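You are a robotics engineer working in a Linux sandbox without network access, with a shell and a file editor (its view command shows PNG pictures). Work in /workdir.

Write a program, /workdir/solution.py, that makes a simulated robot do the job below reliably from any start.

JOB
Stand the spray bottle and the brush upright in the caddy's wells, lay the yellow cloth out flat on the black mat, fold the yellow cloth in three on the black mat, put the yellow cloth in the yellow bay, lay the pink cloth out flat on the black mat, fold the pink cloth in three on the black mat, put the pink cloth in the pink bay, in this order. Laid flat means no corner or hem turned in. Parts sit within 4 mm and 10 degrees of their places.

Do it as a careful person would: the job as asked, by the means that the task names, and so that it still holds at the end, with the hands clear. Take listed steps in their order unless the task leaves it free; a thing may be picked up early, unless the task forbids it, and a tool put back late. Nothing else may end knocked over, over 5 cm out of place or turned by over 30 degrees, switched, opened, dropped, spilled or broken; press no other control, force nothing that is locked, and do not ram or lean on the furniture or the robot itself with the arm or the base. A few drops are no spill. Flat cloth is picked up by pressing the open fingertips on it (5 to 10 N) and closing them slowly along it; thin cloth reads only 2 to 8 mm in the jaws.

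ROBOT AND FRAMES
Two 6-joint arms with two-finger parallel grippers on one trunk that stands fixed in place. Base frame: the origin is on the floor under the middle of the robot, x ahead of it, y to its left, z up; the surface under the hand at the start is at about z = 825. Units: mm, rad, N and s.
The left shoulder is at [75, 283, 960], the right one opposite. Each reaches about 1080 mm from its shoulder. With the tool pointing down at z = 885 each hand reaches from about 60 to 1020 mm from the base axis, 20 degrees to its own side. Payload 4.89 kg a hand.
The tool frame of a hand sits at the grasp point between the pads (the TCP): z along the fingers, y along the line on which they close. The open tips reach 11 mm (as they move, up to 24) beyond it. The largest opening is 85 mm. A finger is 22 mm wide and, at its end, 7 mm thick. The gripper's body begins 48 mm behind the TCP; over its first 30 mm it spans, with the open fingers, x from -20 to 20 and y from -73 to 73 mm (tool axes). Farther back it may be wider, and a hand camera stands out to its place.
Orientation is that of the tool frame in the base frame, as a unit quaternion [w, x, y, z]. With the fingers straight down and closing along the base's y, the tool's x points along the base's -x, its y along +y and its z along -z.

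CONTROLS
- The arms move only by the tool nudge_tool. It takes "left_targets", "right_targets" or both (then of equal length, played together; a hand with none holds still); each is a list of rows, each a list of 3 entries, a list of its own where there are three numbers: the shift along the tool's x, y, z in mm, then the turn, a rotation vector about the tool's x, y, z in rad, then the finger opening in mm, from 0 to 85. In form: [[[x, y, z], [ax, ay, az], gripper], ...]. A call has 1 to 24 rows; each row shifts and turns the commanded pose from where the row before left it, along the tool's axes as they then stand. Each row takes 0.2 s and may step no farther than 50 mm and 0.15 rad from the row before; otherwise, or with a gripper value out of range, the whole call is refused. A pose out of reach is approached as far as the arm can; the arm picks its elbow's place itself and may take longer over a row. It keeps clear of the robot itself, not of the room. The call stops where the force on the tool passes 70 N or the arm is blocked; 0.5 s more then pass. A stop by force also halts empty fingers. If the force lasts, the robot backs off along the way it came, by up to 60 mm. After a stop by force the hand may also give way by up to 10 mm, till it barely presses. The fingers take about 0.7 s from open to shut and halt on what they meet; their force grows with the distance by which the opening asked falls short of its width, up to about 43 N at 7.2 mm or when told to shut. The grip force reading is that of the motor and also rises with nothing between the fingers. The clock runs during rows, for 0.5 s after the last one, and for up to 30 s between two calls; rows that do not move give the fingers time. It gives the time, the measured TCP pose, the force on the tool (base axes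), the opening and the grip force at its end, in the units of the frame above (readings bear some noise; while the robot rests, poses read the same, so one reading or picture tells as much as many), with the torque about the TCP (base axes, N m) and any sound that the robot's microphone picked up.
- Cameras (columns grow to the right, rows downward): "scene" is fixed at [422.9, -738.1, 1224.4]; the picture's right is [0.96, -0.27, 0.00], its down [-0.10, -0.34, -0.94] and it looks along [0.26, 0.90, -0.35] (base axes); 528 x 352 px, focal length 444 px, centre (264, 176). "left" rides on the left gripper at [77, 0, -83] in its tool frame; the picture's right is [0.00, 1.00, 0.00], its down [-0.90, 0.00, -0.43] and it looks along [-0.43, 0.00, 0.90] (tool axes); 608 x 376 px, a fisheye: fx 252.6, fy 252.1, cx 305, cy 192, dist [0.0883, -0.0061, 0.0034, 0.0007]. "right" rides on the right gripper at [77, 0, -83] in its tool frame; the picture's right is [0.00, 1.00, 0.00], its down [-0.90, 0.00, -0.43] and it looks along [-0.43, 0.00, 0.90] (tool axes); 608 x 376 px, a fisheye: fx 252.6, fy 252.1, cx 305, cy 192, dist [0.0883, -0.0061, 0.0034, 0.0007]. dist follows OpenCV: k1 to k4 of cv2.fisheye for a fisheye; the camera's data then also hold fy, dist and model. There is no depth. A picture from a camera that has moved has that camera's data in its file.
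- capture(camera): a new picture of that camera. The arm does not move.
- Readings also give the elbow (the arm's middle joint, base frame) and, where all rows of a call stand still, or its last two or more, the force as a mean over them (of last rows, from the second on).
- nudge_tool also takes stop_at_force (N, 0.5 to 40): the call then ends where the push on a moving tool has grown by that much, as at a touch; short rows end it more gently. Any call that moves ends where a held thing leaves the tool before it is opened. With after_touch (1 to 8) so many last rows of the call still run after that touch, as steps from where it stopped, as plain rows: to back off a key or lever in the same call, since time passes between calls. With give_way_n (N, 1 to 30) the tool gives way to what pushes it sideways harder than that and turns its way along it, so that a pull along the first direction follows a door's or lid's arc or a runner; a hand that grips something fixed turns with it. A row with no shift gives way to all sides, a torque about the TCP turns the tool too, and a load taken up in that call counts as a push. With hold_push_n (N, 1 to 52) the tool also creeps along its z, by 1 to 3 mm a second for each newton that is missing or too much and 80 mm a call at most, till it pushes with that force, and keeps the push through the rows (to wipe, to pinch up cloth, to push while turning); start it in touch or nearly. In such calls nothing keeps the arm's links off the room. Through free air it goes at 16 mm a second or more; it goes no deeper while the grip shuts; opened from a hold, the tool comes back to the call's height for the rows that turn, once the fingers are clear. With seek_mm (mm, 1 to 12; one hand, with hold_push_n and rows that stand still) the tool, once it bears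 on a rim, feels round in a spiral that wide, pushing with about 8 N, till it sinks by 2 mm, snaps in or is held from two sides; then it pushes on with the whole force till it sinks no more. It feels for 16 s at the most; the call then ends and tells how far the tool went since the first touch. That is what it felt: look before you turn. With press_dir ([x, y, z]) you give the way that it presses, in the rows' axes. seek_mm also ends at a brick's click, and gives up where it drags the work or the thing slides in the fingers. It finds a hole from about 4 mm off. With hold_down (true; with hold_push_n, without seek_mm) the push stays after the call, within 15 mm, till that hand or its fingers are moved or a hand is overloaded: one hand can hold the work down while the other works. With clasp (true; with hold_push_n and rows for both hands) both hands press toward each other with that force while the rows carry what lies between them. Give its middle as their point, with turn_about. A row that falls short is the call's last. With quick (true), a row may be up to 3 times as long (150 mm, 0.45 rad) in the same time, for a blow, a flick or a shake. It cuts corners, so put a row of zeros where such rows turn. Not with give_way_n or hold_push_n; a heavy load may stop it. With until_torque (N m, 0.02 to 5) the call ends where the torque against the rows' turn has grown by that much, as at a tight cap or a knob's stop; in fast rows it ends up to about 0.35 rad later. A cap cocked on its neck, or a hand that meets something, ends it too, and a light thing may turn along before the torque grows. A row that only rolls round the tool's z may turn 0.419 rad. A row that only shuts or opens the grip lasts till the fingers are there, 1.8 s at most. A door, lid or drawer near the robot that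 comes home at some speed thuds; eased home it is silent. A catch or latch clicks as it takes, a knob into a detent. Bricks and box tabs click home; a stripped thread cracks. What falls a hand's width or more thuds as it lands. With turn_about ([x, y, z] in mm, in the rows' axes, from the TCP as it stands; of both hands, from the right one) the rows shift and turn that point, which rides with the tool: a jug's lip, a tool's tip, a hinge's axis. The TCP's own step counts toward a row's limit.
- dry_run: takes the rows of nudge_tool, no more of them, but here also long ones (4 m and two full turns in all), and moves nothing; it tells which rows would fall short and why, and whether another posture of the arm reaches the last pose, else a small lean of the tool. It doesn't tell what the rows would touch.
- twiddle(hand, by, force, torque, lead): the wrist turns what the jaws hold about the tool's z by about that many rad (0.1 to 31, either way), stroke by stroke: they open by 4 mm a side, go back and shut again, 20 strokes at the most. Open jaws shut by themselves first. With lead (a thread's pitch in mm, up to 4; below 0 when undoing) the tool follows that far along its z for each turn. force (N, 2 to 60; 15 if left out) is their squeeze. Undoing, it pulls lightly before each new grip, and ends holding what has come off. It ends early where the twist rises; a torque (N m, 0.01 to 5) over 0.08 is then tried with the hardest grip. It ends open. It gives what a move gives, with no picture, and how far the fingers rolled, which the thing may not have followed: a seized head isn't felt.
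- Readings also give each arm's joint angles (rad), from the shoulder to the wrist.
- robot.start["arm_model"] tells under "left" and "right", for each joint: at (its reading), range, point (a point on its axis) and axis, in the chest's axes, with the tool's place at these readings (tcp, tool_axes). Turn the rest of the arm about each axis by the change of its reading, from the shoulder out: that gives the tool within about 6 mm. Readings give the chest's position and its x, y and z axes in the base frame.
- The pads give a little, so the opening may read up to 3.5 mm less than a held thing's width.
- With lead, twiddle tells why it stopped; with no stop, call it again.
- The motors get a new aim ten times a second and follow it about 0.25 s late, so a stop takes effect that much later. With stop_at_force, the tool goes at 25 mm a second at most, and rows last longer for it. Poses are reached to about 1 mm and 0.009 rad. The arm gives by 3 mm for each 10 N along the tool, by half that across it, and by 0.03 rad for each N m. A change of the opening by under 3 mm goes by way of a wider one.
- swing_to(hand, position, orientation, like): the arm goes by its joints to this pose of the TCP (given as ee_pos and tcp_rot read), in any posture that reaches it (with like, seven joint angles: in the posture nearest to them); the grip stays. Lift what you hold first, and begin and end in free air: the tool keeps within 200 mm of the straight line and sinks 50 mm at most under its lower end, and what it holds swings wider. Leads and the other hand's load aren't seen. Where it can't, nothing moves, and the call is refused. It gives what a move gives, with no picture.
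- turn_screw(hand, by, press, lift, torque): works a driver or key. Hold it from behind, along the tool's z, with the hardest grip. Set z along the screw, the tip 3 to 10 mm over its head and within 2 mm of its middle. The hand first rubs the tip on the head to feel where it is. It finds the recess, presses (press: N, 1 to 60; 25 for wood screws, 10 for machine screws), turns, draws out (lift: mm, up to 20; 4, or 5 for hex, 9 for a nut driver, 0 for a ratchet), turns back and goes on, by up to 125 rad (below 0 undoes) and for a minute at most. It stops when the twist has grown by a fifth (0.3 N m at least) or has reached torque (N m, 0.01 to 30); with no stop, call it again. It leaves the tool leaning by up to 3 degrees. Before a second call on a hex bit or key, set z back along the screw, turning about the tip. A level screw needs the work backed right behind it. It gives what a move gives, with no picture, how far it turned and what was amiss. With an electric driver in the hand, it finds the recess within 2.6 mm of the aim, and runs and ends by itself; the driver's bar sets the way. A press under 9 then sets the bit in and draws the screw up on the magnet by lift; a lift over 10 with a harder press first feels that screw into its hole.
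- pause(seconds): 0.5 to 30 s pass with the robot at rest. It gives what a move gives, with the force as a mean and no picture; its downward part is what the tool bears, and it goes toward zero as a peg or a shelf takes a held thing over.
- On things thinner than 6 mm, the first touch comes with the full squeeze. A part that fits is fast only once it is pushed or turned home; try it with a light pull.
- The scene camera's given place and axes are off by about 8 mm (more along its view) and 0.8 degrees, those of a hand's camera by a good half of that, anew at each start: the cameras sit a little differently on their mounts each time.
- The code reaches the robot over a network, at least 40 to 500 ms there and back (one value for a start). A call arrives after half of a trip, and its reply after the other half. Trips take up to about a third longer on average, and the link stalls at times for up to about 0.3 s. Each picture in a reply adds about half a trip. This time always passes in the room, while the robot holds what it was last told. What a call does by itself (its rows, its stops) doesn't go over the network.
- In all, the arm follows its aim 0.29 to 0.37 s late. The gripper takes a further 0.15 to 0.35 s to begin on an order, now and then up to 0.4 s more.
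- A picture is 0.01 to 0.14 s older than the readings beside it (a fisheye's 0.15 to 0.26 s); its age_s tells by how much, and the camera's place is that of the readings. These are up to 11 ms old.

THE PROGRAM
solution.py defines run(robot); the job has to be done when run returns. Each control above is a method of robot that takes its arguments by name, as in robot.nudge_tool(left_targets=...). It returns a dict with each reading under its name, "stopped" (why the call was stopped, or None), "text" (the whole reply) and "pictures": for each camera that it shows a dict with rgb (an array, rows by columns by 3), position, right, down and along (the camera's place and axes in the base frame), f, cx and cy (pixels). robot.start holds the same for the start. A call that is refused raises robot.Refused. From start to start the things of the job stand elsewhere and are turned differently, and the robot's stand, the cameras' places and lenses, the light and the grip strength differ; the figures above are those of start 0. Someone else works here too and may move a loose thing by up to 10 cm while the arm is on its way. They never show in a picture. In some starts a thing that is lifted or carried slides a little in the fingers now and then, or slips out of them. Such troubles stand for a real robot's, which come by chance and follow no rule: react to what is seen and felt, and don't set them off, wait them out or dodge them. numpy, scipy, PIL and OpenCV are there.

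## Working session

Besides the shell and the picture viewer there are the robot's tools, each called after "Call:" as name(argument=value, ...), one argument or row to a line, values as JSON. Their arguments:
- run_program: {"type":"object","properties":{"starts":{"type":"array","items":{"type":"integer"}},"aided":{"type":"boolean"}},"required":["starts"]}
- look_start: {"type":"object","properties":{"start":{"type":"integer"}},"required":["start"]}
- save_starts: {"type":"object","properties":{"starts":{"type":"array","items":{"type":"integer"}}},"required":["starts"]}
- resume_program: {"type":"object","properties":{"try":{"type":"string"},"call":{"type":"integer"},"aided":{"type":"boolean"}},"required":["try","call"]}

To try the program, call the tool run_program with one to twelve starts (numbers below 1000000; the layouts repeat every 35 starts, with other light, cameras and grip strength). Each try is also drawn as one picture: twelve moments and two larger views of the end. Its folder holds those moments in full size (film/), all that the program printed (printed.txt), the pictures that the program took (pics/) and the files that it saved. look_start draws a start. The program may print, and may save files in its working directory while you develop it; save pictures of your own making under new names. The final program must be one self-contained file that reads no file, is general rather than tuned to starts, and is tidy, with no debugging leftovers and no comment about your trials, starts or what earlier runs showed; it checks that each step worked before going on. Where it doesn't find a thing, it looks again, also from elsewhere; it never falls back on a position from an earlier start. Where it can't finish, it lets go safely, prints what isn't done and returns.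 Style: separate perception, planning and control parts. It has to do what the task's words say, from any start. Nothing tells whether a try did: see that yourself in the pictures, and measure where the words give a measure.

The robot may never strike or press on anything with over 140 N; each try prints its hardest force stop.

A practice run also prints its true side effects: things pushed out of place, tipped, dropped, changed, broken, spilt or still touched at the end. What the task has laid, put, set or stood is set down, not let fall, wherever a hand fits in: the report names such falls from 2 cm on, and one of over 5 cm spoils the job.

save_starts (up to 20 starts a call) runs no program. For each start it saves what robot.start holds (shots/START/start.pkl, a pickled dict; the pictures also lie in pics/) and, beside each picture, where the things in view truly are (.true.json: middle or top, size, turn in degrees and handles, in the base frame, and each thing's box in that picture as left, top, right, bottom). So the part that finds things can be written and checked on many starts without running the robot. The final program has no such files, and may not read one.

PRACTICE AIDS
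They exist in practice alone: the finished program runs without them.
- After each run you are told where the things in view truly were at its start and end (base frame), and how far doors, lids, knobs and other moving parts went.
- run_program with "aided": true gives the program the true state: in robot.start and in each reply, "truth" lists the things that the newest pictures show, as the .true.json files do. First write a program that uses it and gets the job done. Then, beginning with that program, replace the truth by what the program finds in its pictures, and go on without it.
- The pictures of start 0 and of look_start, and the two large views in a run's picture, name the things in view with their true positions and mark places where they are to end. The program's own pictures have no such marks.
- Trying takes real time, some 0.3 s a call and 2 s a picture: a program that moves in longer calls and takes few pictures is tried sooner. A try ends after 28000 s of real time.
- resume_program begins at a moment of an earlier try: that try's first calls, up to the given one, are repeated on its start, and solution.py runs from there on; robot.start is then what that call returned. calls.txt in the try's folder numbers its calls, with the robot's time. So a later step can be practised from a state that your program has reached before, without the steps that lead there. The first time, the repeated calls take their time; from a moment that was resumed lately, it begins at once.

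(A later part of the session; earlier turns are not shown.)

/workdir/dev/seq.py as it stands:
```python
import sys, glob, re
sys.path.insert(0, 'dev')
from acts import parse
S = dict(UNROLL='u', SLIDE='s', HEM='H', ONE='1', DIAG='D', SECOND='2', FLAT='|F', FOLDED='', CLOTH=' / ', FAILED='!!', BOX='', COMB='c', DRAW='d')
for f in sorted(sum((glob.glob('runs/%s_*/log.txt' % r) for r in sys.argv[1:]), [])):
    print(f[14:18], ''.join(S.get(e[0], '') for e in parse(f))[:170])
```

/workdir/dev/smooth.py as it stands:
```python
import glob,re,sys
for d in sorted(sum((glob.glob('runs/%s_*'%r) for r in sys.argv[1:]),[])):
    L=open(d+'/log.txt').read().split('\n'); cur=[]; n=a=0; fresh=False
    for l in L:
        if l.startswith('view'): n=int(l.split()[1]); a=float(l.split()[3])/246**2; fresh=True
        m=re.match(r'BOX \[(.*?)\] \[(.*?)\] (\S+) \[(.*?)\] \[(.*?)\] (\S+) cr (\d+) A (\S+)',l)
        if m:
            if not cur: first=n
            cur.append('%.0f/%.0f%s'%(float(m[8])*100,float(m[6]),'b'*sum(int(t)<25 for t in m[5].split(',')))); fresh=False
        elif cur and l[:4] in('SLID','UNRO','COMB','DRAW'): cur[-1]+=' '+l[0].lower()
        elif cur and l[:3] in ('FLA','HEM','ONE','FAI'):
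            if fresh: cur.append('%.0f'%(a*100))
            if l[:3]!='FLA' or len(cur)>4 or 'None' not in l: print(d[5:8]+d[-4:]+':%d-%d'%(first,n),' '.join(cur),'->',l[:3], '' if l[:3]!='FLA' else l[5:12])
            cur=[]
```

Call:
run_program(
  starts=[1203,1204,1205,1206,1207,1208,1209,1210,1211,1212,1213,1214],
  aided=true,
)

```text
start 1203: the program ran to its end; ended at 1316 s after 609 calls; force stops 0; side effects: none; picture: runs/024_start1203/film.png
truly, at the start (base frame, mm): screen spray bottle middle [625.0, 274.0, 882.0], turned -68.0 degrees; dusting brush middle [849.0, 312.0, 867.0], turned -11.0 degrees; yellow cloth middle [748.0, 250.0, 841.0]; black mat top [541.0, 42.0, 827.0], turned -135.0 degrees; yellow bay top [749.0, -93.0, 829.0], turned -45.0 degrees; pink cloth middle [930.0, 112.0, 843.0]; pink bay top [834.0, -177.0, 829.0], turned -45.0 degrees; folded blue t-shirt middle [572.0, 528.0, 771.0], turned -44.0 degrees; cleaning caddy middle [774.0, -152.0, 841.0], turned -45.0 degrees; folded blue t-shirt middle [567.0, 528.0, 750.0], turned -46.0 degrees
truly, at the end (base frame, mm): screen spray bottle middle [630.0, -214.0, 886.0], turned -89.0 degrees; dusting brush middle [715.0, -298.0, 871.0], turned -9.0 degrees; yellow cloth middle [756.0, -95.0, 837.0]; black mat top [541.0, 42.0, 827.0], turned -135.0 degrees; yellow bay top [750.0, -94.0, 829.0], turned -45.0 degrees; pink cloth middle [629.0, 129.0, 837.0]; pink bay top [835.0, -179.0, 829.0], turned -45.0 degrees; folded blue t-shirt middle [572.0, 528.0, 771.0], turned -44.0 degrees; folded blue t-shirt middle [567.0, 528.0, 750.0], turned -46.0 degrees
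truly, parts that move: screw box lid turns from 0 (shut) to 185 (open) degrees: 125.6 at the start, 125.6 to 125.6 on the way, 125.6 at the end
Not done: lay out, fold and put away the pink cloth; it has taken too long.

start 1204: the program ran to its end; ended at 1345 s after 655 calls; force stops 0; side effects: none; picture: runs/024_start1204/film.png
truly, at the start (base frame, mm): screen spray bottle middle [629.0, 199.0, 882.0], turned -87.0 degrees; dusting brush middle [668.0, 355.0, 867.0], turned -47.0 degrees; yellow cloth middle [748.0, 250.0, 841.0]; black mat top [541.0, 42.0, 827.0], turned -135.0 degrees; yellow bay top [749.0, -93.0, 829.0], turned -45.0 degrees; pink cloth middle [941.0, 124.0, 845.0]; pink bay top [834.0, -177.0, 829.0], turned -45.0 degrees; cleaning caddy middle [774.0, -152.0, 841.0], turned -45.0 degrees; folded blue t-shirt middle [572.0, 528.0, 771.0], turned -44.0 degrees; folded blue t-shirt middle [567.0, 528.0, 750.0], turned -46.0 degrees
truly, at the end (base frame, mm): screen spray bottle middle [630.0, -212.0, 886.0], turned -87.0 degrees; dusting brush middle [714.0, -296.0, 871.0], turned -47.0 degrees; yellow cloth middle [750.0, -91.0, 836.0]; black mat top [541.0, 42.0, 827.0], turned -135.0 degrees; yellow bay top [749.0, -92.0, 829.0], turned -45.0 degrees; pink cloth middle [552.0, 79.0, 831.0]; pink bay top [834.0, -177.0, 829.0], turned -45.0 degrees; folded blue t-shirt middle [572.0, 528.0, 771.0], turned -44.0 degrees; folded blue t-shirt middle [567.0, 528.0, 750.0], turned -46.0 degrees
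truly, parts that move: screw box lid turns from 0 (shut) to 185 (open) degrees: 125.6 at the start, 125.6 to 125.6 on the way, 125.6 at the end
Not done: lay out, fold and put away the pink cloth; it has taken too long.

start 1205: the program ran to its end; ended at 1267 s after 623 calls; force stops 0; side effects: none; picture: runs/024_start1205/film.png
truly, at the start (base frame, mm): screen spray bottle middle [796.0, 316.0, 882.0], turned -25.0 degrees; dusting brush middle [745.0, 348.0, 867.0], turned -30.0 degrees; yellow cloth middle [748.0, 250.0, 841.0]; black mat top [541.0, 42.0, 827.0], turned -135.0 degrees; yellow bay top [749.0, -92.0, 829.0], turned -45.0 degrees; pink cloth middle [963.0, 140.0, 839.0]; pink bay top [834.0, -177.0, 829.0], turned -45.0 degrees; cleaning caddy middle [774.0, -152.0, 841.0], turned -45.0 degrees; folded blue t-shirt middle [572.0, 528.0, 771.0], turned -44.0 degrees; folded blue t-shirt middle [567.0, 528.0, 750.0], turned -46.0 degrees
truly, at the end (base frame, mm): screen spray bottle middle [629.0, -214.0, 886.0], turned -14.0 degrees; dusting brush middle [714.0, -299.0, 871.0], turned -30.0 degrees; yellow cloth middle [749.0, -99.0, 838.0]; black mat top [541.0, 42.0, 827.0], turned -135.0 degrees; yellow bay top [749.0, -94.0, 829.0], turned -45.0 degrees; pink cloth middle [554.0, 47.0, 828.0]; pink bay top [834.0, -178.0, 829.0], turned -45.0 degrees; folded blue t-shirt middle [572.0, 528.0, 771.0], turned -44.0 degrees; folded blue t-shirt middle [567.0, 528.0, 750.0], turned -46.0 degrees
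truly, parts that move: screw box lid turns from 0 (shut) to 185 (open) degrees: 125.6 at the start, 125.6 to 125.6 on the way, 125.6 at the end
Not done: lay out, fold and put away the pink cloth; it has taken too long.

start 1206: the program ran to its end; ended at 1342 s after 619 calls; force stops 0; side effects: none; picture: runs/024_start1206/film.png
truly, at the start (base frame, mm): screen spray bottle middle [658.0, 270.0, 882.0], turned -89.0 degrees; dusting brush middle [683.0, 370.0, 867.0], turned -68.0 degrees; yellow cloth middle [784.0, 285.0, 841.0]; black mat top [576.0, 77.0, 827.0], turned -135.0 degrees; yellow bay top [784.0, -57.0, 829.0], turned -45.0 degrees; pink cloth middle [975.0, 185.0, 844.0]; pink bay top [869.0, -142.0, 829.0], turned -45.0 degrees; folded blue t-shirt middle [607.0, 563.0, 771.0], turned -44.0 degrees; cleaning caddy middle [810.0, -117.0, 841.0], turned -45.0 degrees; folded blue t-shirt middle [603.0, 564.0, 750.0], turned -46.0 degrees
truly, at the end (base frame, mm): screen spray bottle middle [665.0, -178.0, 886.0], turned -90.0 degrees; dusting brush middle [749.0, -261.0, 871.0], turned -68.0 degrees; yellow cloth middle [782.0, -54.0, 835.0]; black mat top [576.0, 77.0, 827.0], turned -135.0 degrees; yellow bay top [784.0, -58.0, 829.0], turned -45.0 degrees; pink cloth middle [592.0, 75.0, 833.0]; pink bay top [869.0, -142.0, 829.0], turned -45.0 degrees; folded blue t-shirt middle [607.0, 563.0, 771.0], turned -44.0 degrees; folded blue t-shirt middle [603.0, 564.0, 750.0], turned -46.0 degrees
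truly, parts that move: screw box lid turns from 0 (shut) to 185 (open) degrees: 125.6 at the start, 125.6 to 125.6 on the way, 125.6 at the end
Not done: lay out, fold and put away the pink cloth; it has taken too long.

start 1207: the program ran to its end; ended at 1385 s after 660 calls; force stops 0; side effects: none; picture: runs/024_start1207/film.png
truly, at the start (base frame, mm): screen spray bottle middle [599.0, 263.0, 882.0], turned -172.0 degrees; dusting brush middle [717.0, 351.0, 867.0], turned -45.0 degrees; yellow cloth middle [748.0, 250.0, 841.0]; black mat top [541.0, 42.0, 827.0], turned -135.0 degrees; yellow bay top [749.0, -93.0, 829.0], turned -45.0 degrees; pink cloth middle [961.0, 128.0, 842.0]; pink bay top [834.0, -177.0, 829.0], turned -45.0 degrees; folded blue t-shirt middle [572.0, 528.0, 771.0], turned -44.0 degrees; folded blue t-shirt middle [567.0, 528.0, 750.0], turned -46.0 degrees
truly, at the end (base frame, mm): screen spray bottle middle [629.0, -215.0, 886.0], turned -172.0 degrees; dusting brush middle [714.0, -299.0, 871.0], turned -45.0 degrees; yellow cloth middle [749.0, -89.0, 837.0]; black mat top [541.0, 42.0, 827.0], turned -135.0 degrees; yellow bay top [748.0, -94.0, 829.0], turned -45.0 degrees; pink cloth middle [502.0, 125.0, 837.0]; pink bay top [833.0, -178.0, 829.0], turned -45.0 degrees; folded blue t-shirt middle [572.0, 528.0, 771.0], turned -44.0 degrees; folded blue t-shirt middle [567.0, 528.0, 750.0], turned -46.0 degrees
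truly, parts that move: screw box lid turns from 0 (shut) to 185 (open) degrees: 125.6 at the start, 125.6 to 125.6 on the way, 125.6 at the end
Not done: lay out, fold and put away the pink cloth; it has taken too long.

start 1208: the program ran to its end; ended at 1244 s after 551 calls; force stops 0; side effects: none; picture: runs/024_start1208/film.png
truly, at the start (base frame, mm): screen spray bottle middle [659.0, 217.0, 882.0], turned -166.0 degrees; dusting brush middle [690.0, 163.0, 867.0], turned -33.0 degrees; yellow cloth middle [748.0, 250.0, 841.0]; black mat top [541.0, 42.0, 827.0], turned -135.0 degrees; yellow bay top [749.0, -93.0, 829.0], turned -45.0 degrees; pink cloth middle [951.0, 135.0, 842.0]; pink bay top [834.0, -177.0, 829.0], turned -45.0 degrees; folded blue t-shirt middle [572.0, 528.0, 771.0], turned -44.0 degrees; folded blue t-shirt middle [567.0, 528.0, 750.0], turned -46.0 degrees; cleaning caddy middle [774.0, -152.0, 841.0], turned -45.0 degrees
truly, at the end (base frame, mm): screen spray bottle middle [630.0, -212.0, 886.0], turned -165.0 degrees; dusting brush middle [715.0, -297.0, 871.0], turned -33.0 degrees; yellow cloth middle [751.0, -94.0, 834.0]; black mat top [541.0, 42.0, 827.0], turned -135.0 degrees; yellow bay top [749.0, -93.0, 829.0], turned -45.0 degrees; pink cloth middle [831.0, -174.0, 834.0]; pink bay top [834.0, -177.0, 829.0], turned -45.0 degrees; folded blue t-shirt middle [572.0, 528.0, 771.0], turned -44.0 degrees; folded blue t-shirt middle [567.0, 528.0, 750.0], turned -46.0 degrees
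truly, parts that move: screw box lid turns from 0 (shut) to 185 (open) degrees: 125.6 at the start, 125.6 to 125.6 on the way, 125.6 at the end
Both things stand in their wells and both cloths lie folded in their bays.

start 1209: the program ran to its end; ended at 1277 s after 566 calls; force stops 0; side effects: none; picture: runs/024_start1209/film.png
truly, at the start (base frame, mm): screen spray bottle middle [595.0, 283.0, 882.0], turned -142.0 degrees; dusting brush middle [649.0, 344.0, 867.0], turned -38.0 degrees; yellow cloth middle [748.0, 250.0, 841.0]; black mat top [541.0, 42.0, 827.0], turned -135.0 degrees; yellow bay top [749.0, -93.0, 829.0], turned -45.0 degrees; pink cloth middle [948.0, 134.0, 842.0]; pink bay top [834.0, -177.0, 829.0], turned -45.0 degrees; folded blue t-shirt middle [572.0, 528.0, 771.0], turned -44.0 degrees; folded blue t-shirt middle [567.0, 528.0, 750.0], turned -46.0 degrees; cleaning caddy middle [774.0, -152.0, 841.0], turned -45.0 degrees
truly, at the end (base frame, mm): screen spray bottle middle [628.0, -212.0, 886.0], turned -162.0 degrees; dusting brush middle [714.0, -297.0, 871.0], turned -38.0 degrees; yellow cloth middle [747.0, -89.0, 835.0]; black mat top [541.0, 42.0, 827.0], turned -135.0 degrees; yellow bay top [749.0, -93.0, 829.0], turned -45.0 degrees; pink cloth middle [948.0, 134.0, 842.0]; pink bay top [833.0, -178.0, 829.0], turned -45.0 degrees; folded blue t-shirt middle [572.0, 528.0, 771.0], turned -44.0 degrees; folded blue t-shirt middle [567.0, 528.0, 750.0], turned -46.0 degrees
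truly, parts that move: screw box lid turns from 0 (shut) to 185 (open) degrees: 125.6 at the start, 125.6 to 125.6 on the way, 125.6 at the end
Not done: lay out, fold and put away the pink cloth; it has taken too long.

start 1210: the program ran to its end; ended at 867 s after 419 calls; force stops 0; side effects: none; picture: runs/024_start1210/film.png
truly, at the start (base frame, mm): screen spray bottle middle [643.0, 214.0, 882.0], turned 96.0 degrees; dusting brush middle [715.0, 351.0, 867.0], turned -59.0 degrees; yellow cloth middle [748.0, 250.0, 841.0]; black mat top [541.0, 42.0, 827.0], turned -135.0 degrees; yellow bay top [749.0, -92.0, 829.0], turned -45.0 degrees; pink cloth middle [902.0, 101.0, 843.0]; pink bay top [834.0, -177.0, 829.0], turned -45.0 degrees; folded blue t-shirt middle [572.0, 528.0, 771.0], turned -44.0 degrees; folded blue t-shirt middle [567.0, 528.0, 750.0], turned -46.0 degrees; cleaning caddy middle [774.0, -152.0, 841.0], turned -45.0 degrees
truly, at the end (base frame, mm): screen spray bottle middle [629.0, -213.0, 886.0], turned 96.0 degrees; dusting brush middle [715.0, -297.0, 871.0], turned -59.0 degrees; yellow cloth middle [747.0, -93.0, 836.0]; black mat top [541.0, 42.0, 827.0], turned -135.0 degrees; yellow bay top [749.0, -93.0, 829.0], turned -45.0 degrees; pink cloth middle [833.0, -178.0, 837.0]; pink bay top [834.0, -177.0, 829.0], turned -45.0 degrees; folded blue t-shirt middle [572.0, 528.0, 771.0], turned -44.0 degrees; folded blue t-shirt middle [567.0, 528.0, 750.0], turned -46.0 degrees
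truly, parts that move: screw box lid turns from 0 (shut) to 185 (open) degrees: 125.6 at the start, 125.6 to 125.6 on the way, 125.6 at the end
Both things stand in their wells and both cloths lie folded in their bays.

start 1211: the program ran to its end; ended at 852 s after 525 calls; force stops 0; side effects: none; picture: runs/024_start1211/film.png
truly, at the start (base frame, mm): screen spray bottle middle [599.0, 268.0, 882.0], turned 152.0 degrees; dusting brush middle [669.0, 325.0, 867.0], turned -26.0 degrees; yellow cloth middle [748.0, 250.0, 841.0]; black mat top [541.0, 42.0, 827.0], turned -135.0 degrees; yellow bay top [749.0, -93.0, 829.0], turned -45.0 degrees; pink cloth middle [930.0, 106.0, 842.0]; pink bay top [834.0, -177.0, 829.0], turned -45.0 degrees; cleaning caddy middle [774.0, -152.0, 841.0], turned -45.0 degrees; folded blue t-shirt middle [572.0, 528.0, 771.0], turned -44.0 degrees
truly, at the end (base frame, mm): screen spray bottle middle [629.0, -213.0, 886.0], turned 151.0 degrees; dusting brush middle [669.0, 325.0, 867.0], turned -26.0 degrees; yellow cloth middle [748.0, 250.0, 841.0]; black mat top [541.0, 42.0, 827.0], turned -135.0 degrees; yellow bay top [749.0, -93.0, 829.0], turned -45.0 degrees; pink cloth middle [930.0, 106.0, 842.0]; pink bay top [834.0, -178.0, 829.0], turned -45.0 degrees; folded blue t-shirt middle [572.0, 528.0, 771.0], turned -44.0 degrees; folded blue t-shirt middle [567.0, 528.0, 750.0], turned -46.0 degrees
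Not done: stand the brush in its well; the brush could not be stood in its well.
Not done: lay out, fold and put away the yellow cloth; an earlier step failed.
Not done: lay out, fold and put away the pink cloth; an earlier step failed.

start 1212: the program ran to its end; ended at 1289 s after 577 calls; force stops 0; side effects: none; picture: runs/024_start1212/film.png
truly, at the start (base frame, mm): screen spray bottle middle [611.0, 269.0, 882.0], turned -62.0 degrees; dusting brush middle [632.0, 208.0, 867.0], turned -41.0 degrees; yellow cloth middle [748.0, 250.0, 841.0]; black mat top [541.0, 42.0, 827.0], turned -135.0 degrees; yellow bay top [749.0, -93.0, 829.0], turned -45.0 degrees; pink cloth middle [924.0, 105.0, 843.0]; pink bay top [834.0, -177.0, 829.0], turned -45.0 degrees; cleaning caddy middle [774.0, -152.0, 841.0], turned -45.0 degrees; folded blue t-shirt middle [572.0, 528.0, 771.0], turned -44.0 degrees; folded blue t-shirt middle [567.0, 528.0, 750.0], turned -46.0 degrees
truly, at the end (base frame, mm): screen spray bottle middle [631.0, -214.0, 886.0], turned -63.0 degrees; dusting brush middle [717.0, -298.0, 871.0], turned -39.0 degrees; yellow cloth middle [547.0, -51.0, 832.0]; black mat top [541.0, 42.0, 827.0], turned -135.0 degrees; yellow bay top [751.0, -93.0, 829.0], turned -45.0 degrees; pink cloth middle [924.0, 105.0, 843.0]; pink bay top [836.0, -178.0, 829.0], turned -45.0 degrees; folded blue t-shirt middle [572.0, 528.0, 771.0], turned -44.0 degrees; folded blue t-shirt middle [567.0, 528.0, 750.0], turned -46.0 degrees
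truly, parts that move: screw box lid turns from 0 (shut) to 185 (open) degrees: 125.6 at the start, 125.6 to 125.6 on the way, 125.6 at the end
Not done: lay out, fold and put away the yellow cloth; it has taken too long.
Not done: lay out, fold and put away the pink cloth; an earlier step failed.

start 1213: the program ran to its end; ended at 1056 s after 454 calls; force stops 0; side effects: none; picture: runs/024_start1213/film.png
truly, at the start (base frame, mm): screen spray bottle middle [723.0, 162.0, 882.0], turned -130.0 degrees; dusting brush middle [646.0, 318.0, 867.0], turned -58.0 degrees; yellow cloth middle [748.0, 250.0, 841.0]; black mat top [541.0, 42.0, 827.0], turned -135.0 degrees; yellow bay top [749.0, -93.0, 829.0], turned -45.0 degrees; pink cloth middle [947.0, 136.0, 841.0]; pink bay top [834.0, -177.0, 829.0], turned -45.0 degrees; cleaning caddy middle [774.0, -152.0, 841.0], turned -45.0 degrees
truly, at the end (base frame, mm): screen spray bottle middle [628.0, -212.0, 886.0], turned -60.0 degrees; dusting brush middle [711.0, -297.0, 871.0], turned 156.0 degrees; yellow cloth middle [755.0, -90.0, 837.0]; black mat top [541.0, 42.0, 827.0], turned -135.0 degrees; yellow bay top [747.0, -94.0, 829.0], turned -45.0 degrees; pink cloth middle [834.0, -182.0, 836.0]; pink bay top [832.0, -179.0, 829.0], turned -45.0 degrees; folded blue t-shirt middle [572.0, 528.0, 771.0], turned -44.0 degrees; folded blue t-shirt middle [567.0, 528.0, 750.0], turned -46.0 degrees
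truly, parts that move: screw box lid turns from 0 (shut) to 185 (open) degrees: 125.6 at the start, 125.6 to 125.6 on the way, 125.6 at the end
Both things stand in their wells and both cloths lie folded in their bays.

start 1214: the program ran to its end; ended at 968 s after 470 calls; force stops 0; side effects: none; picture: runs/024_start1214/film.png
truly, at the start (base frame, mm): screen spray bottle middle [868.0, 408.0, 882.0], turned 179.0 degrees; dusting brush middle [669.0, 341.0, 867.0], turned -82.0 degrees; yellow cloth middle [784.0, 286.0, 841.0]; black mat top [576.0, 77.0, 827.0], turned -135.0 degrees; yellow bay top [784.0, -57.0, 829.0], turned -45.0 degrees; pink cloth middle [952.0, 160.0, 844.0]; pink bay top [869.0, -142.0, 829.0], turned -45.0 degrees; cleaning caddy middle [810.0, -117.0, 841.0], turned -45.0 degrees
truly, at the end (base frame, mm): screen spray bottle middle [665.0, -177.0, 886.0], turned 177.0 degrees; dusting brush middle [749.0, -262.0, 871.0], turned -132.0 degrees; yellow cloth middle [793.0, -53.0, 837.0]; black mat top [576.0, 77.0, 827.0], turned -135.0 degrees; yellow bay top [784.0, -57.0, 829.0], turned -45.0 degrees; pink cloth middle [865.0, -141.0, 834.0]; pink bay top [869.0, -142.0, 829.0], turned -45.0 degrees; folded blue t-shirt middle [607.0, 563.0, 771.0], turned -44.0 degrees; folded blue t-shirt middle [602.0, 564.0, 750.0], turned -46.0 degrees
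truly, parts that move: screw box lid turns from 0 (shut) to 185 (open) degrees: 125.6 at the start, 125.6 to 125.6 on the way, 125.6 at the end
Both things stand in their wells and both cloths lie folded in their bays.
```

```bash
cd /workdir; python3 dev/seq.py 024; python3 dev/smooth.py 024 | cut -c1-200; head -c 3500 runs/024_start1211/log.txt; echo; grep -c . runs/024_start1211/log.txt
```

```text
1203  / 12Husss|F1D2ds|F / 1D2dsucsd1DD1111D211111D21!! / !! / !!
1204  / 1DD2s|F1D21D2ds|Fdss|F1D2H1D21D2ucdcs|F / 1D2!! / !! / !!
1205  / 1D2ds|F1DD2H1D2dssduHsusHsuHsuHusssssHsuHuu1D2dss|F / 1D2H!! / !! / !!
1206  / 1D2Hs|F12HH1D21D2d|F / 1D2|F1D2HsuHHsuccdsHuucsssHdssdss|F!! / !! / !!
1207  / 1DD2s|F1D2dus|F11D2Hds|FHs|FHHdss|F / 1D2ds|F!! / !! / !!
1208  / 1D2dss|F1D2s|F / 12Hd|F1DD2s|F1D2Hdss|F
1209  / 1D2Hd|F1D2ds|FuuuHu1DD21D2suds|FHH1211D2d|F / !! / !! / !!
1210  / 1D2ds|F1D2dss|F / 1D2|F1D2ds|F
1211 !!!!!!
1212  / 1D2HHds|F1D2dss|FH1D21DD2suudc1D21D2duducs1D2!! / !! / !!
1213  / 1D2Huss|F1D1D2s|F / 1D2ds|F
1214  / 1D2D2Hs|F1D2ds|F / 1D2|F1DD2dss|F
0241203:8-12 99/11b u 98/7 s 98/6 s 99/8 s 101/2 -> FLA extra t
0241203:26-32 92/42 d 93/40 s 94/41b u 91/31b c 92/30 s 92/29 d 93/32bb -> ONE 
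0241204:10-11 98/8 s 101/3 -> FLA extra t
0241204:48-53 98/16b u 92/9b c 92/10 d 97/6b c 97/5 s 98/3 -> FLA None t 
0241205:8-10 89/24 d 100/4 s 100/2 -> FLA extra t
0241205:21-29 87/25bb d 94/25bb s 95/24bb s 95/27b d 97/27b u 89/17b -> HEM 
0241205:30-34 87/24b s 95/27b u 88/20b s 94/22b -> HEM 
0241205:35-37 90/23bb s 95/23b u 86/17b -> HEM 
0241205:38-40 92/22b s 96/26b u 86/16b -> HEM 
0241205:41-49 96/21b u 91/19b s 92/21b s 94/21b s 95/22b s 94/24b s 95/24b -> HEM 
0241205:50-53 92/25b s 96/26b u 86/20b -> HEM 
0241205:54-57 94/23bb u 90/28bb u 84/20bb -> ONE 
0241206:9-10 99/7 s 101/4 -> FLA extra t
0241206:31-31 99/5 -> FLA extra t
0241206:36-39 92/23b s 96/24b u 86/12b -> HEM 
0241206:41-47 91/20b s 95/18b u 89/12b c 90/11b c 90/10 d 93/10 s 94/12 -> HEM 
0241206:48-56 93/14bb u 90/22b u 88/8b c 87/12b s 87/12b s 92/12 s 91/16 -> HEM 
0241206:57-63 92/14 d 96/14 s 95/14 s 96/14 d 95/14 s 96/15 s 94/15 -> FLA a corne
0241207:10-11 99/7 s 101/3 -> FLA extra t
0241208:8-11 92/20 d 99/6 s 100/4 s 100/4 -> FLA extra t
0241208:23-24 96/20 d 100/3 -> FLA extra t
0241209:9-10 94/13 d 99/3 -> FLA extra t
0241209:21-24 96/14bb u 94/12b u 94/12b u 94/12b -> HEM 
0241209:25-26 96/14b u 95/14b -> ONE 
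0241209:35-41 98/10bb s 100/10b u 91/8 d 97/7 s 97/5 -> FLA None t 
0241210:8-10 97/17 d 101/6 s 102/4 -> FLA extra t
0241210:25-25 99/6 -> FLA extra t
0241212:10-12 96/13 d 100/7 s 100/5 -> FLA extra t
0241212:28-28 91/18bbb -> ONE 
0241212:35-40 91/26bb s 93/24bb u 89/9b u 91/10 d 96/11b c 96/12b -> ONE 
0241212:48-57 88/16 d 96/13b u 88/12b d 94/10b u 93/10b c 94/10 s 94/10b -> ONE 
0241213:14-17 97/11b u 96/7 s 98/8 s 100/2 -> FLA extra t
0241214:13-14 99/4 s 99/4 -> FLA extra t
0241214:28-28 100/4 -> FLA extra t
VAR 712
PLAN [('pink', 'flap left'), ('pink', 'flap right'), ('pink', 'weak'), ('yellow', 'flap left'), ('yellow', 'weak'), ('yellow', 'relay'), ('pink', 'relay')]
CAL [541.23, 40.36, 827.0] , -45.085 , [[4.2092, 0.17738, 1.30866, 0.00057, -0.00564, 0.00198], [0.00443, -4.58921, -9.18344, -0.00069, -0.00018, -0.00161]] # 0.11963968553773063
cal t 17.0 wall 28
   caddyfit 290
CADDY [ 773.5 -153.4  829. ] -45.05
   inwell spray bottle [0. 0.] 0.0
   inwell brush [0. 0.] 0.0
   wellfit spray bottle [ -59.81 -144.54   17.97] 36
   spot spray bottle None TRUE [599.0, 268.0, 882.0] top None
   spot brush None TRUE [669.0, 325.0, 867.0] top None
   spot spray bottle (array([598.6, 267.1, 825. ]), array([0., 0., 1.]), 0.61) TRUE [599.0, 268.0, 882.0] top None
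   spot brush (array([668.2, 324. , 825. ]), array([0., 0., 1.]), 0.5) TRUE [669.0, 325.0, 867.0] top None
   spot brush (array([668.2, 324. , 825. ]), array([0., 0., 1.]), 0.5) TRUE [669.0, 325.0, 867.0] top None
PICK spray bottle [598.6 267.1 825. ] [  0. -40. -40.]
   near [599.1 268.6 825. ] [0. 0. 1.] 0.7 TRUE [599.0, 268.0, 882.0] top None
   near [599.4 269.4 825. ] [0. 0. 1.] 0.8 TRUE [599.0, 268.0, 882.0] top None
   arrived True [ 2.8  3.7 -1.2] [-0.2  0.8  0. ]
 shut t 48.4 l w33.4 wall 85
 carried t 55.5 l w33.4 wall 94
   lowered [ 0.2 -0.7 24.4] [-0.4  0.3  0. ] True
   pushed {} [ 0.2 -0.7 24.2] [0.  2.9 3.4]
  !! SHORT stopped in row 4 (left hand): it sank and bears again, or is held from two sides; the commanded pose is now the measured one ('left', array([ 630., -214.,  900.]), -40, array([ 629.32, -212.37,  875.9 ]), -40) 0]]
stopped in row 4 (left hand): it sank and bears again, or is held from two sides; the commanded pose is now the measured one
   pushed {'seek_mm': 4.0} [-0.   1.2 -1.1] [ 0.8 -0.2  0.7]
   caddyfit 290
CADDY [ 773.8 -153.7  829. ] -45.11
   inwell spray bottle [-0.5 -1. ] 0.7
   inwell brush [0. 0.] 0.0
   caddyfit 291
CADDY [ 773.9 -153.7  829. ] -45.09
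   inwell spray bottle [ 0.  -0.5] 0.71
   inwell brush [0. 0.] 0.0
   wellfit brush [  60.3  -145.04    8.55] 36
   spot brush None TRUE [669.0, 325.0, 867.0] top None
   spot brush (array([668.5, 324.8, 825. ]), array([0., 0., 1.]), 0.47) TRUE [669.0, 325.0, 867.0] top None
PICK brush [668.5 324.8 825. ] [-30. 120. 100.]
   near [669.  323.3 825. ] [0. 0. 1.] 0.42 TRUE [669.0, 325.0, 867.0] top None
   caddyfit 290
CADDY [ 774.1 -153.2  829. ] -45.12
   inwell spray bottle [-0.5 -1.5] 0.67
   inwell brush [0. 0.] 0.0
   wellfit brush [  60.86 -145.32    8.53] 36
   spot brush None TRUE [669.0, 325.0, 867.0] top None
   spot brush (array([669., 325., 825.]), array([0., 0., 1.]), 0.49) TRUE [669.0, 325.0, 867.0] top None
   spot brush (array([669.4, 324.2, 825. ]), array([0., 0., 1.]), 0.82) TRUE [669.0, 325.0, 867.0] top None
PICK brush [669.4 324.2 825. ] [-30. 120. 100.]
   near [669.4 322.7 825. ] [0. 0. 1.] 0.34 TRUE [669.0, 325.0, 867.0] top None
   caddyfit 291
CADDY [ 773.9 -153.6  829. ] -45.16
   inwell spray bottle [ 0.  -1.5] 0.69
   inwell brush [0. 0.] 0.0
   wellfit brush [  60.8  -145.31    8.57] 36
   spot brush None TRUE [669.0, 325.0, 867.0] top None
   spot brush (array([668.8, 324.7, 825. ]), array([0., 0., 1.]), 0.48) TRUE [669.0, 325.0, 867.0] top None
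   spot brush (array([669.5, 324.3, 825. ]), array([0., 0., 1.]), 0.83) TRUE [669.0, 325.0, 867.0] top None
PICK brush [669.5 324.3 825. ] [-30. 120. 100.]
   near [669.  323.3 825. ] [0. 0. 1.] 0.35 TRUE [669.0, 325.0, 867.0] t
343
```

```bash
cd /workdir && cat src/51_things_job.py src/42_thing_hand.py
```

```text
# ----------------------------------------------------------------------------
# The job: the bottle and the brush into their wells
# ----------------------------------------------------------------------------

WEAK_MATCH, GOOD_MATCH, CLOSE_MATCH, MOST_TRIES = 0.3, 0.42, 0.5, 10
# Where a hand stands on the mat to look for them.
LOOKOUTS = ((LEFT, (-90, 270)), (LEFT, (-90, 360)), (LEFT, (-70, 20)), (RIGHT, (110, 0)), (LEFT, (100, 260)), (RIGHT, (400, 120)))
FAR_ASIDE = (240.0, -420.0)


class ThingsJob:
    def __init__(self, scene):
        self.scene, self.hands, self.mat, self.obstacles = scene, scene.hands, scene.mat, scene.obstacles
        self.bench, self.planner = scene.bench, HoldPlanner(scene.mat, scene.obstacles)
        self.sightings, self.stood = {}, set()

    # Looking

    def _note(self, thing, sighting):
        self.sightings[thing.name] = sighting
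        self.obstacles.note(thing, sighting)

    def _with_second(self, view, shift):
        """The shades of a view and of another one from so far along the mat."""
        aim = self.hands.aim[view.hand]
        self.hands.move({view.hand: within_reach(view.hand, aim._replace(p=aim.p + self.mat.along(shift)))})
        return [Shades(view), Shades(self.hands.look(view.hand))]

    def _spot(self, shades):
        """Notes the things that two views show outside the wells, the clearest first; gives their sightings by name."""
        seen, known = {}, [thing for thing in THINGS if thing.name in self.stood]
        while len(known) < len(THINGS):
            for one, thing in product(shades, known):
                one.strike_off(thing, self.sightings[thing.name])
            found = [(thing, find_thing(shades, thing, self.scene.floor_at)) for thing in THINGS if thing not in known]
            for thing, sighting in found: log('   spot', thing.name, sighting and (sighting.foot.round(1), sighting.axis.round(2), round(float(sighting.match), 2)), DEBUG_thing(thing))
            found = [(thing, s) for thing, s in found if s and s.match > (WEAK_MATCH if rests(s) else GOOD_MATCH)]
            if not found:
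                break
            thing, sighting = max(found, key=lambda pair: pair[1].match)
            seen[thing.name] = sighting
            known.append(thing)
            self._note(thing, sighting)
        return seen

    def check_wells(self):
        """Looks at the caddy and notes which things stand in their wells; gives the two views."""
        shades = self._with_second(self.scene.measure_caddy(), -90 * V)
        caddy = self.obstacles.caddy
        self.stood = {thing.name for thing in THINGS if in_well(shades, thing, caddy, self.scene.floor_at)}
        for thing in THINGS:
            if thing.name in self.stood:
                self._note(thing, Sighting(caddy.world(thing.well), UP))
        return shades

    def _note_heaps(self, view):
        outlines = [find_cloth(view, self.mat, colour, lambda u, v: v > MAT_SIDE / 2 + 50 * (u > 150), (60, 300), h=12.0)
                    for colour in DYES]
        rims = [self.mat.world(outline.points[::12])[:, :2] for outline in outlines if outline]
        if rims:
            self.planner.heaps = np.array([(x, y, TABLE_Z + 45, 2.0) for x, y in np.concatenate(rims)])

    def _search(self, thing, attempt):
        """Looks for a thing from one place after another, till it and what may stand beside it are found."""
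        found, lookouts = None, list(product((U, V), LOOKOUTS))
        first = max(attempt - 3, 0)
        for k, (look, (hand, place)) in enumerate(lookouts[first:] + lookouts[:first]):
            pose = Pose(self.mat.world(place + 50 * perp(look), 240.0), self.mat.yaw + heading(look), OPEN, UPRIGHT)
            self.bench.alone(hand, within_reach(hand, pose))
            view = self.hands.look(hand)
            if k == first == 0:
                self._note_heaps(view)
            seen = self._spot(self._with_second(view, -100 * perp(look))).get(thing.name)
            found = max(filter(None, (found, seen)), key=lambda sighting: sighting.match, default=None)
            if found and (len(self.sightings) == len(THINGS) or k >= 2):
                return found
        raise Failed(f"the {thing.name} was not found")

    def _examine(self, thing, sighting):
        """The shades of two close views of a place where a thing seems to be."""
        middle = self.mat.local(sighting.foot + sighting.axis * thing.length / 2)[:2]
        hand = RIGHT if middle[1] < 150 else LEFT
        self.bench.alone(hand, within_reach(hand, Pose(self.mat.world(middle + (-30, 60), CLEAR), self.mat.yaw, OPEN, UPRIGHT)))
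        return self._with_second(self.hands.look(hand), -120 * V)

    def _look_closer(self, work, sighting, shades):
        """The sighting made exact with one more picture; None if that doesn't show the thing there."""
        latest = Shades(self.hands.look(work.hand))
        near = refine([latest] + shades * (not stands(sighting)), work.thing, sighting, 2.0, 0.5)
        log('   near', near.foot.round(1), near.axis.round(2), round(float(latest.match(work.thing, near)), 2), DEBUG_thing(work.thing))
        if latest.match(work.thing, near) < CLOSE_MATCH:
            return None
        shades.append(latest)
        return refine(shades, work.thing, near, 1.0, 0.125) if norm(near.foot - sighting.foot) < 4 else near

    # Doing

    def stand_in_well(self, thing):
        """Takes the thing from wherever it is seen to be, till it is seen to stand in its well."""
        for attempt in range(MOST_TRIES):
            shades = self.check_wells()
            if thing.name in self.stood:
                return
            self.scene.mind_time()
            caddy = self.obstacles.caddy
            well = find_well(shades[0].view, caddy, thing)
            well = caddy.world(thing.well) if well is None else well
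            sighting, close = self._spot(shades).get(thing.name) or self._search(thing, attempt), []
            if attempt or not stands(sighting) or sighting.match < GOOD_MATCH:
                close = self._examine(thing, sighting)
                sighting = self._spot(close).get(thing.name)
            plan = sighting and stands(sighting) and self.planner.to_well(thing, sighting.foot, well)
            if plan:
                self._move_to_well(thing, sighting, well, *plan)
            elif sighting:
                self._move_to_mat(thing, sighting, close)
        raise Failed(f"the {thing.name} could not be stood in its well")

    def _take(self, work, sighting, shades, pose_for):
        """Grips a thing, looking again over it and beside it. Gives its last sighting; None if it has none."""
        work.over(pose_for(sighting))
        sighting = self._look_closer(work, sighting, shades)
        if sighting is None:
            return None
        self._note(work.thing, sighting)
        pose = pose_for(sighting)
        arrived = work.reach_down(pose)
        sighting = self._look_closer(work, sighting, shades) or sighting
        log('   arrived', arrived, (self.hands.pos(work.hand) - pose.p).round(1), (pose_for(sighting).p - pose.p).round(1))
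        if norm(pose_for(sighting).p - self.hands.pos(work.hand)) < (7.0 if arrived else 4.0) and work.shut():
            return sighting
        work.let_go(pose.grip)
        return None

    def _move_to_well(self, thing, sighting, well, hold, yaw, end_yaw):
        work, planner = ThingHand(self.hands, self.mat, LEFT, thing), self.planner
        log('PICK', thing.name, sighting.foot.round(1), np.degrees([hold.tilt, yaw, end_yaw]).round())
        self.bench.travel({RIGHT: self.bench.parked(RIGHT)})
        sighting = self._take(work, sighting, [], lambda seen: holding_pose(hold, seen.foot, yaw))
        if sighting is None:
            return
        ahead = (holding_pose(hold, sighting.foot, yaw).p - self.hands.pos(LEFT))[:2] @ direction(yaw)
        well = well - np.r_[ahead * direction(end_yaw), 0.0]
        carried = work.carry(DEBUG_drop(self, thing, planner.carrying(thing, hold, (sighting.foot, yaw), (well, end_yaw))))
        if not (carried and work.insert(holding_pose(hold, well, end_yaw)._replace(grip=0.0))) and work.holds_any():
            work.set_aside(planner.setting_aside(LEFT, thing, self.hands.aim[LEFT], UP, True))
        work.let_go(thing.width + 22)

    def _move_to_mat(self, thing, sighting, shades):
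        """Takes a thing that lies, leans or stands awkwardly to the mat, and stands it there if the grasp allows."""
        righting = self.planner.righting(thing, sighting)
        grasp, room = (righting, np.inf) if righting else self.planner.fetching(thing, sighting)
        log('RIGHTING' if righting else 'FETCH', thing.name, grasp, round(room, 1))
        work, other = ThingHand(self.hands, self.mat, grasp.hand, thing), OTHER[grasp.hand]
        parked = self.bench.parked(other)
        self.bench.travel({other: parked._replace(p=self.mat.world(FAR_ASIDE, 200.0)) if other == RIGHT else parked})
        if room < 0 and abs(sighting.axis[2]) < 0.15:
            top = sighting.foot + 0.35 * thing.length * sighting.axis + thing.width / 2 * UP
            log('ROLL')
            work.roll(top, grasp.yaw, self.planner.rolling(thing, sighting, grasp))
            return
        sighting = self._take(work, sighting, shades, lambda seen: grasping_pose(grasp, seen))
        if sighting:
            upright = bool(righting) or sighting.axis[2] > 0.7
            work.set_aside(self.planner.setting_aside(grasp.hand, thing, self.hands.aim[grasp.hand], sighting.axis, upright))
            work.let_go(thing.width + 26)


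# ----------------------------------------------------------------------------
# Control: handling the bottle and the brush
# ----------------------------------------------------------------------------

class ThingHand(Bench):
    """One hand as it takes a thing, carries it and sets it down."""

    def __init__(self, hands, mat, hand, thing):
        super().__init__(hands, mat)
        self.hand, self.thing = hand, thing

    def _move(self, poses, **options):
        return self.hands.move({self.hand: poses}, **options)

    def _aim(self):
        return self.hands.aim[self.hand]

    def _height(self, pose):
        return (self.hands.pos(self.hand) - pose.p)[2]

    def has_it(self):
        """Whether the fingers are on the part of the thing that they took."""
        return abs(self.hands.width(self.hand) - self.thing.width) < 4.5

    def holds_any(self):
        return self.hands.width(self.hand) > 8.0

    def over(self, pose):
        """Goes to where the hand looks down on a pose from above everything."""
        above = np.r_[pose.p[:2] - 35 * direction(pose.yaw), self.mat.origin[2] + CLEAR]
        self.travel({self.hand: within_reach(self.hand, Pose(above, pose.yaw, OPEN, UPRIGHT))})

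    def reach_down(self, pose):
        """Lowers the open hand to a pose. False if it met something on the way."""
        self._move(pose._replace(p=np.r_[pose.p[:2], self._aim().p[2]]))
        return self._move(pose, step=6.0, stop_at_force=6.0)

    def shut(self):
        openings = np.r_[np.linspace(self._aim().grip, self.thing.width - 8, 6), 0.0]
        self._move([Pose(grip=opening) for opening in openings], rest=2)
        say(self.hands, ' shut', self.hand)
        return self.has_it()

    def carry(self, poses):
        """Goes through poses. False if the thing has slid out of its hold."""
        self._move(poses, step=30.0)
        say(self.hands, ' carried', self.hand)
        return self.has_it()

    def _lower(self, goal, step):
        """Lowers the load toward a pose, and a little past it. True if it came to bear on something."""
        self._move([raised(self._aim(), -2.0), raised(goal, -5.0)], step=step, stop_at_force=3.0)
        log('   lowered', (self.hands.pos(self.hand) - goal.p).round(1), self.hands.force(self.hand), bool(self.hands.reading['stopped']))
        return bool(self.hands.reading["stopped"])

    def insert(self, seated):
        """Stands the load in a well: from the rim, by a light push and then by feeling round. True if it is in."""
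        hands, hand = self.hands, self.hand
        self._move(raised(seated, WELL_DEPTH + 15.0), step=15.0, rest=2)
        hands.aim[hand] = self._aim()._replace(p=hands.pos(hand))
        if not self._lower(seated, 2.2) and self._height(seated) < -3.5:
            return False
        in_bore = max(WELL_DEPTH - 5, self._height(seated) - 10)
        for rows, options in ((14, {}), (4, {"seek_mm": 4.0})):
            if self._height(seated) > in_bore and self.has_it():
                hands.press({hand: [self._aim()] * rows}, 5.0, **options)
                log('   pushed', options, (hands.pos(hand) - seated.p).round(1), hands.force(hand))
        if self._height(seated) > in_bore:
            return False
        if self._height(seated) > 2.0:
            self._move(raised(self._aim(), -self._height(seated) - 3), step=2.2, stop_at_force=6.0)
            log('   sunk', (hands.pos(hand) - seated.p).round(1), hands.force(hand))
        return True

    def set_aside(self, goal):
        """Lifts the load straight up, however it hangs, takes it over a pose on the mat and lowers it to a touch."""
        aim = self._aim()
        high = aim._replace(p=np.r_[aim.p[:2], self.mat.origin[2] + CLEAR])
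        self._move([within_reach(self.hand, high), raised(goal, CLEAR)], step=20.0)
        say(self.hands, ' aside', self.hand)
        if self.holds_any():
            self._lower(goal, 4.0)

    def roll(self, top, yaw, way):
        """Rolls a lying thing off a wall, by short strokes of the shut fingertips on its top."""
        for rolled in (2.0, 5.0, 9.0):
            start = Pose(top + rolled * way, yaw, 0.0, UPRIGHT)
            self.travel({self.hand: raised(start, 25.0)})
            self._move(raised(start, 3.0), step=6.0, stop_at_force=4.0)
            self.stroke({self.hand: 11.0 * (way @ self.mat.axes)[:2]})
            self._move(raised(self._aim(), 25.0))
        self._rise()

    def let_go(self, opening):
        """Eases off the push, opens the fingers and rises clear."""
        openings = np.linspace(min(self.hands.width(self.hand), opening) - 2, opening, 6)
        self._move([Pose(self.hands.pos(self.hand) + 0.3 * UP)] + [Pose(grip=w) for w in openings], rest=2)
        self._rise()

    def _rise(self):
        self._move(within_reach(self.hand, raised(self._aim(), max(CLEAR - self.where(self.hand)[2], 0.0))), step=20.0)
```

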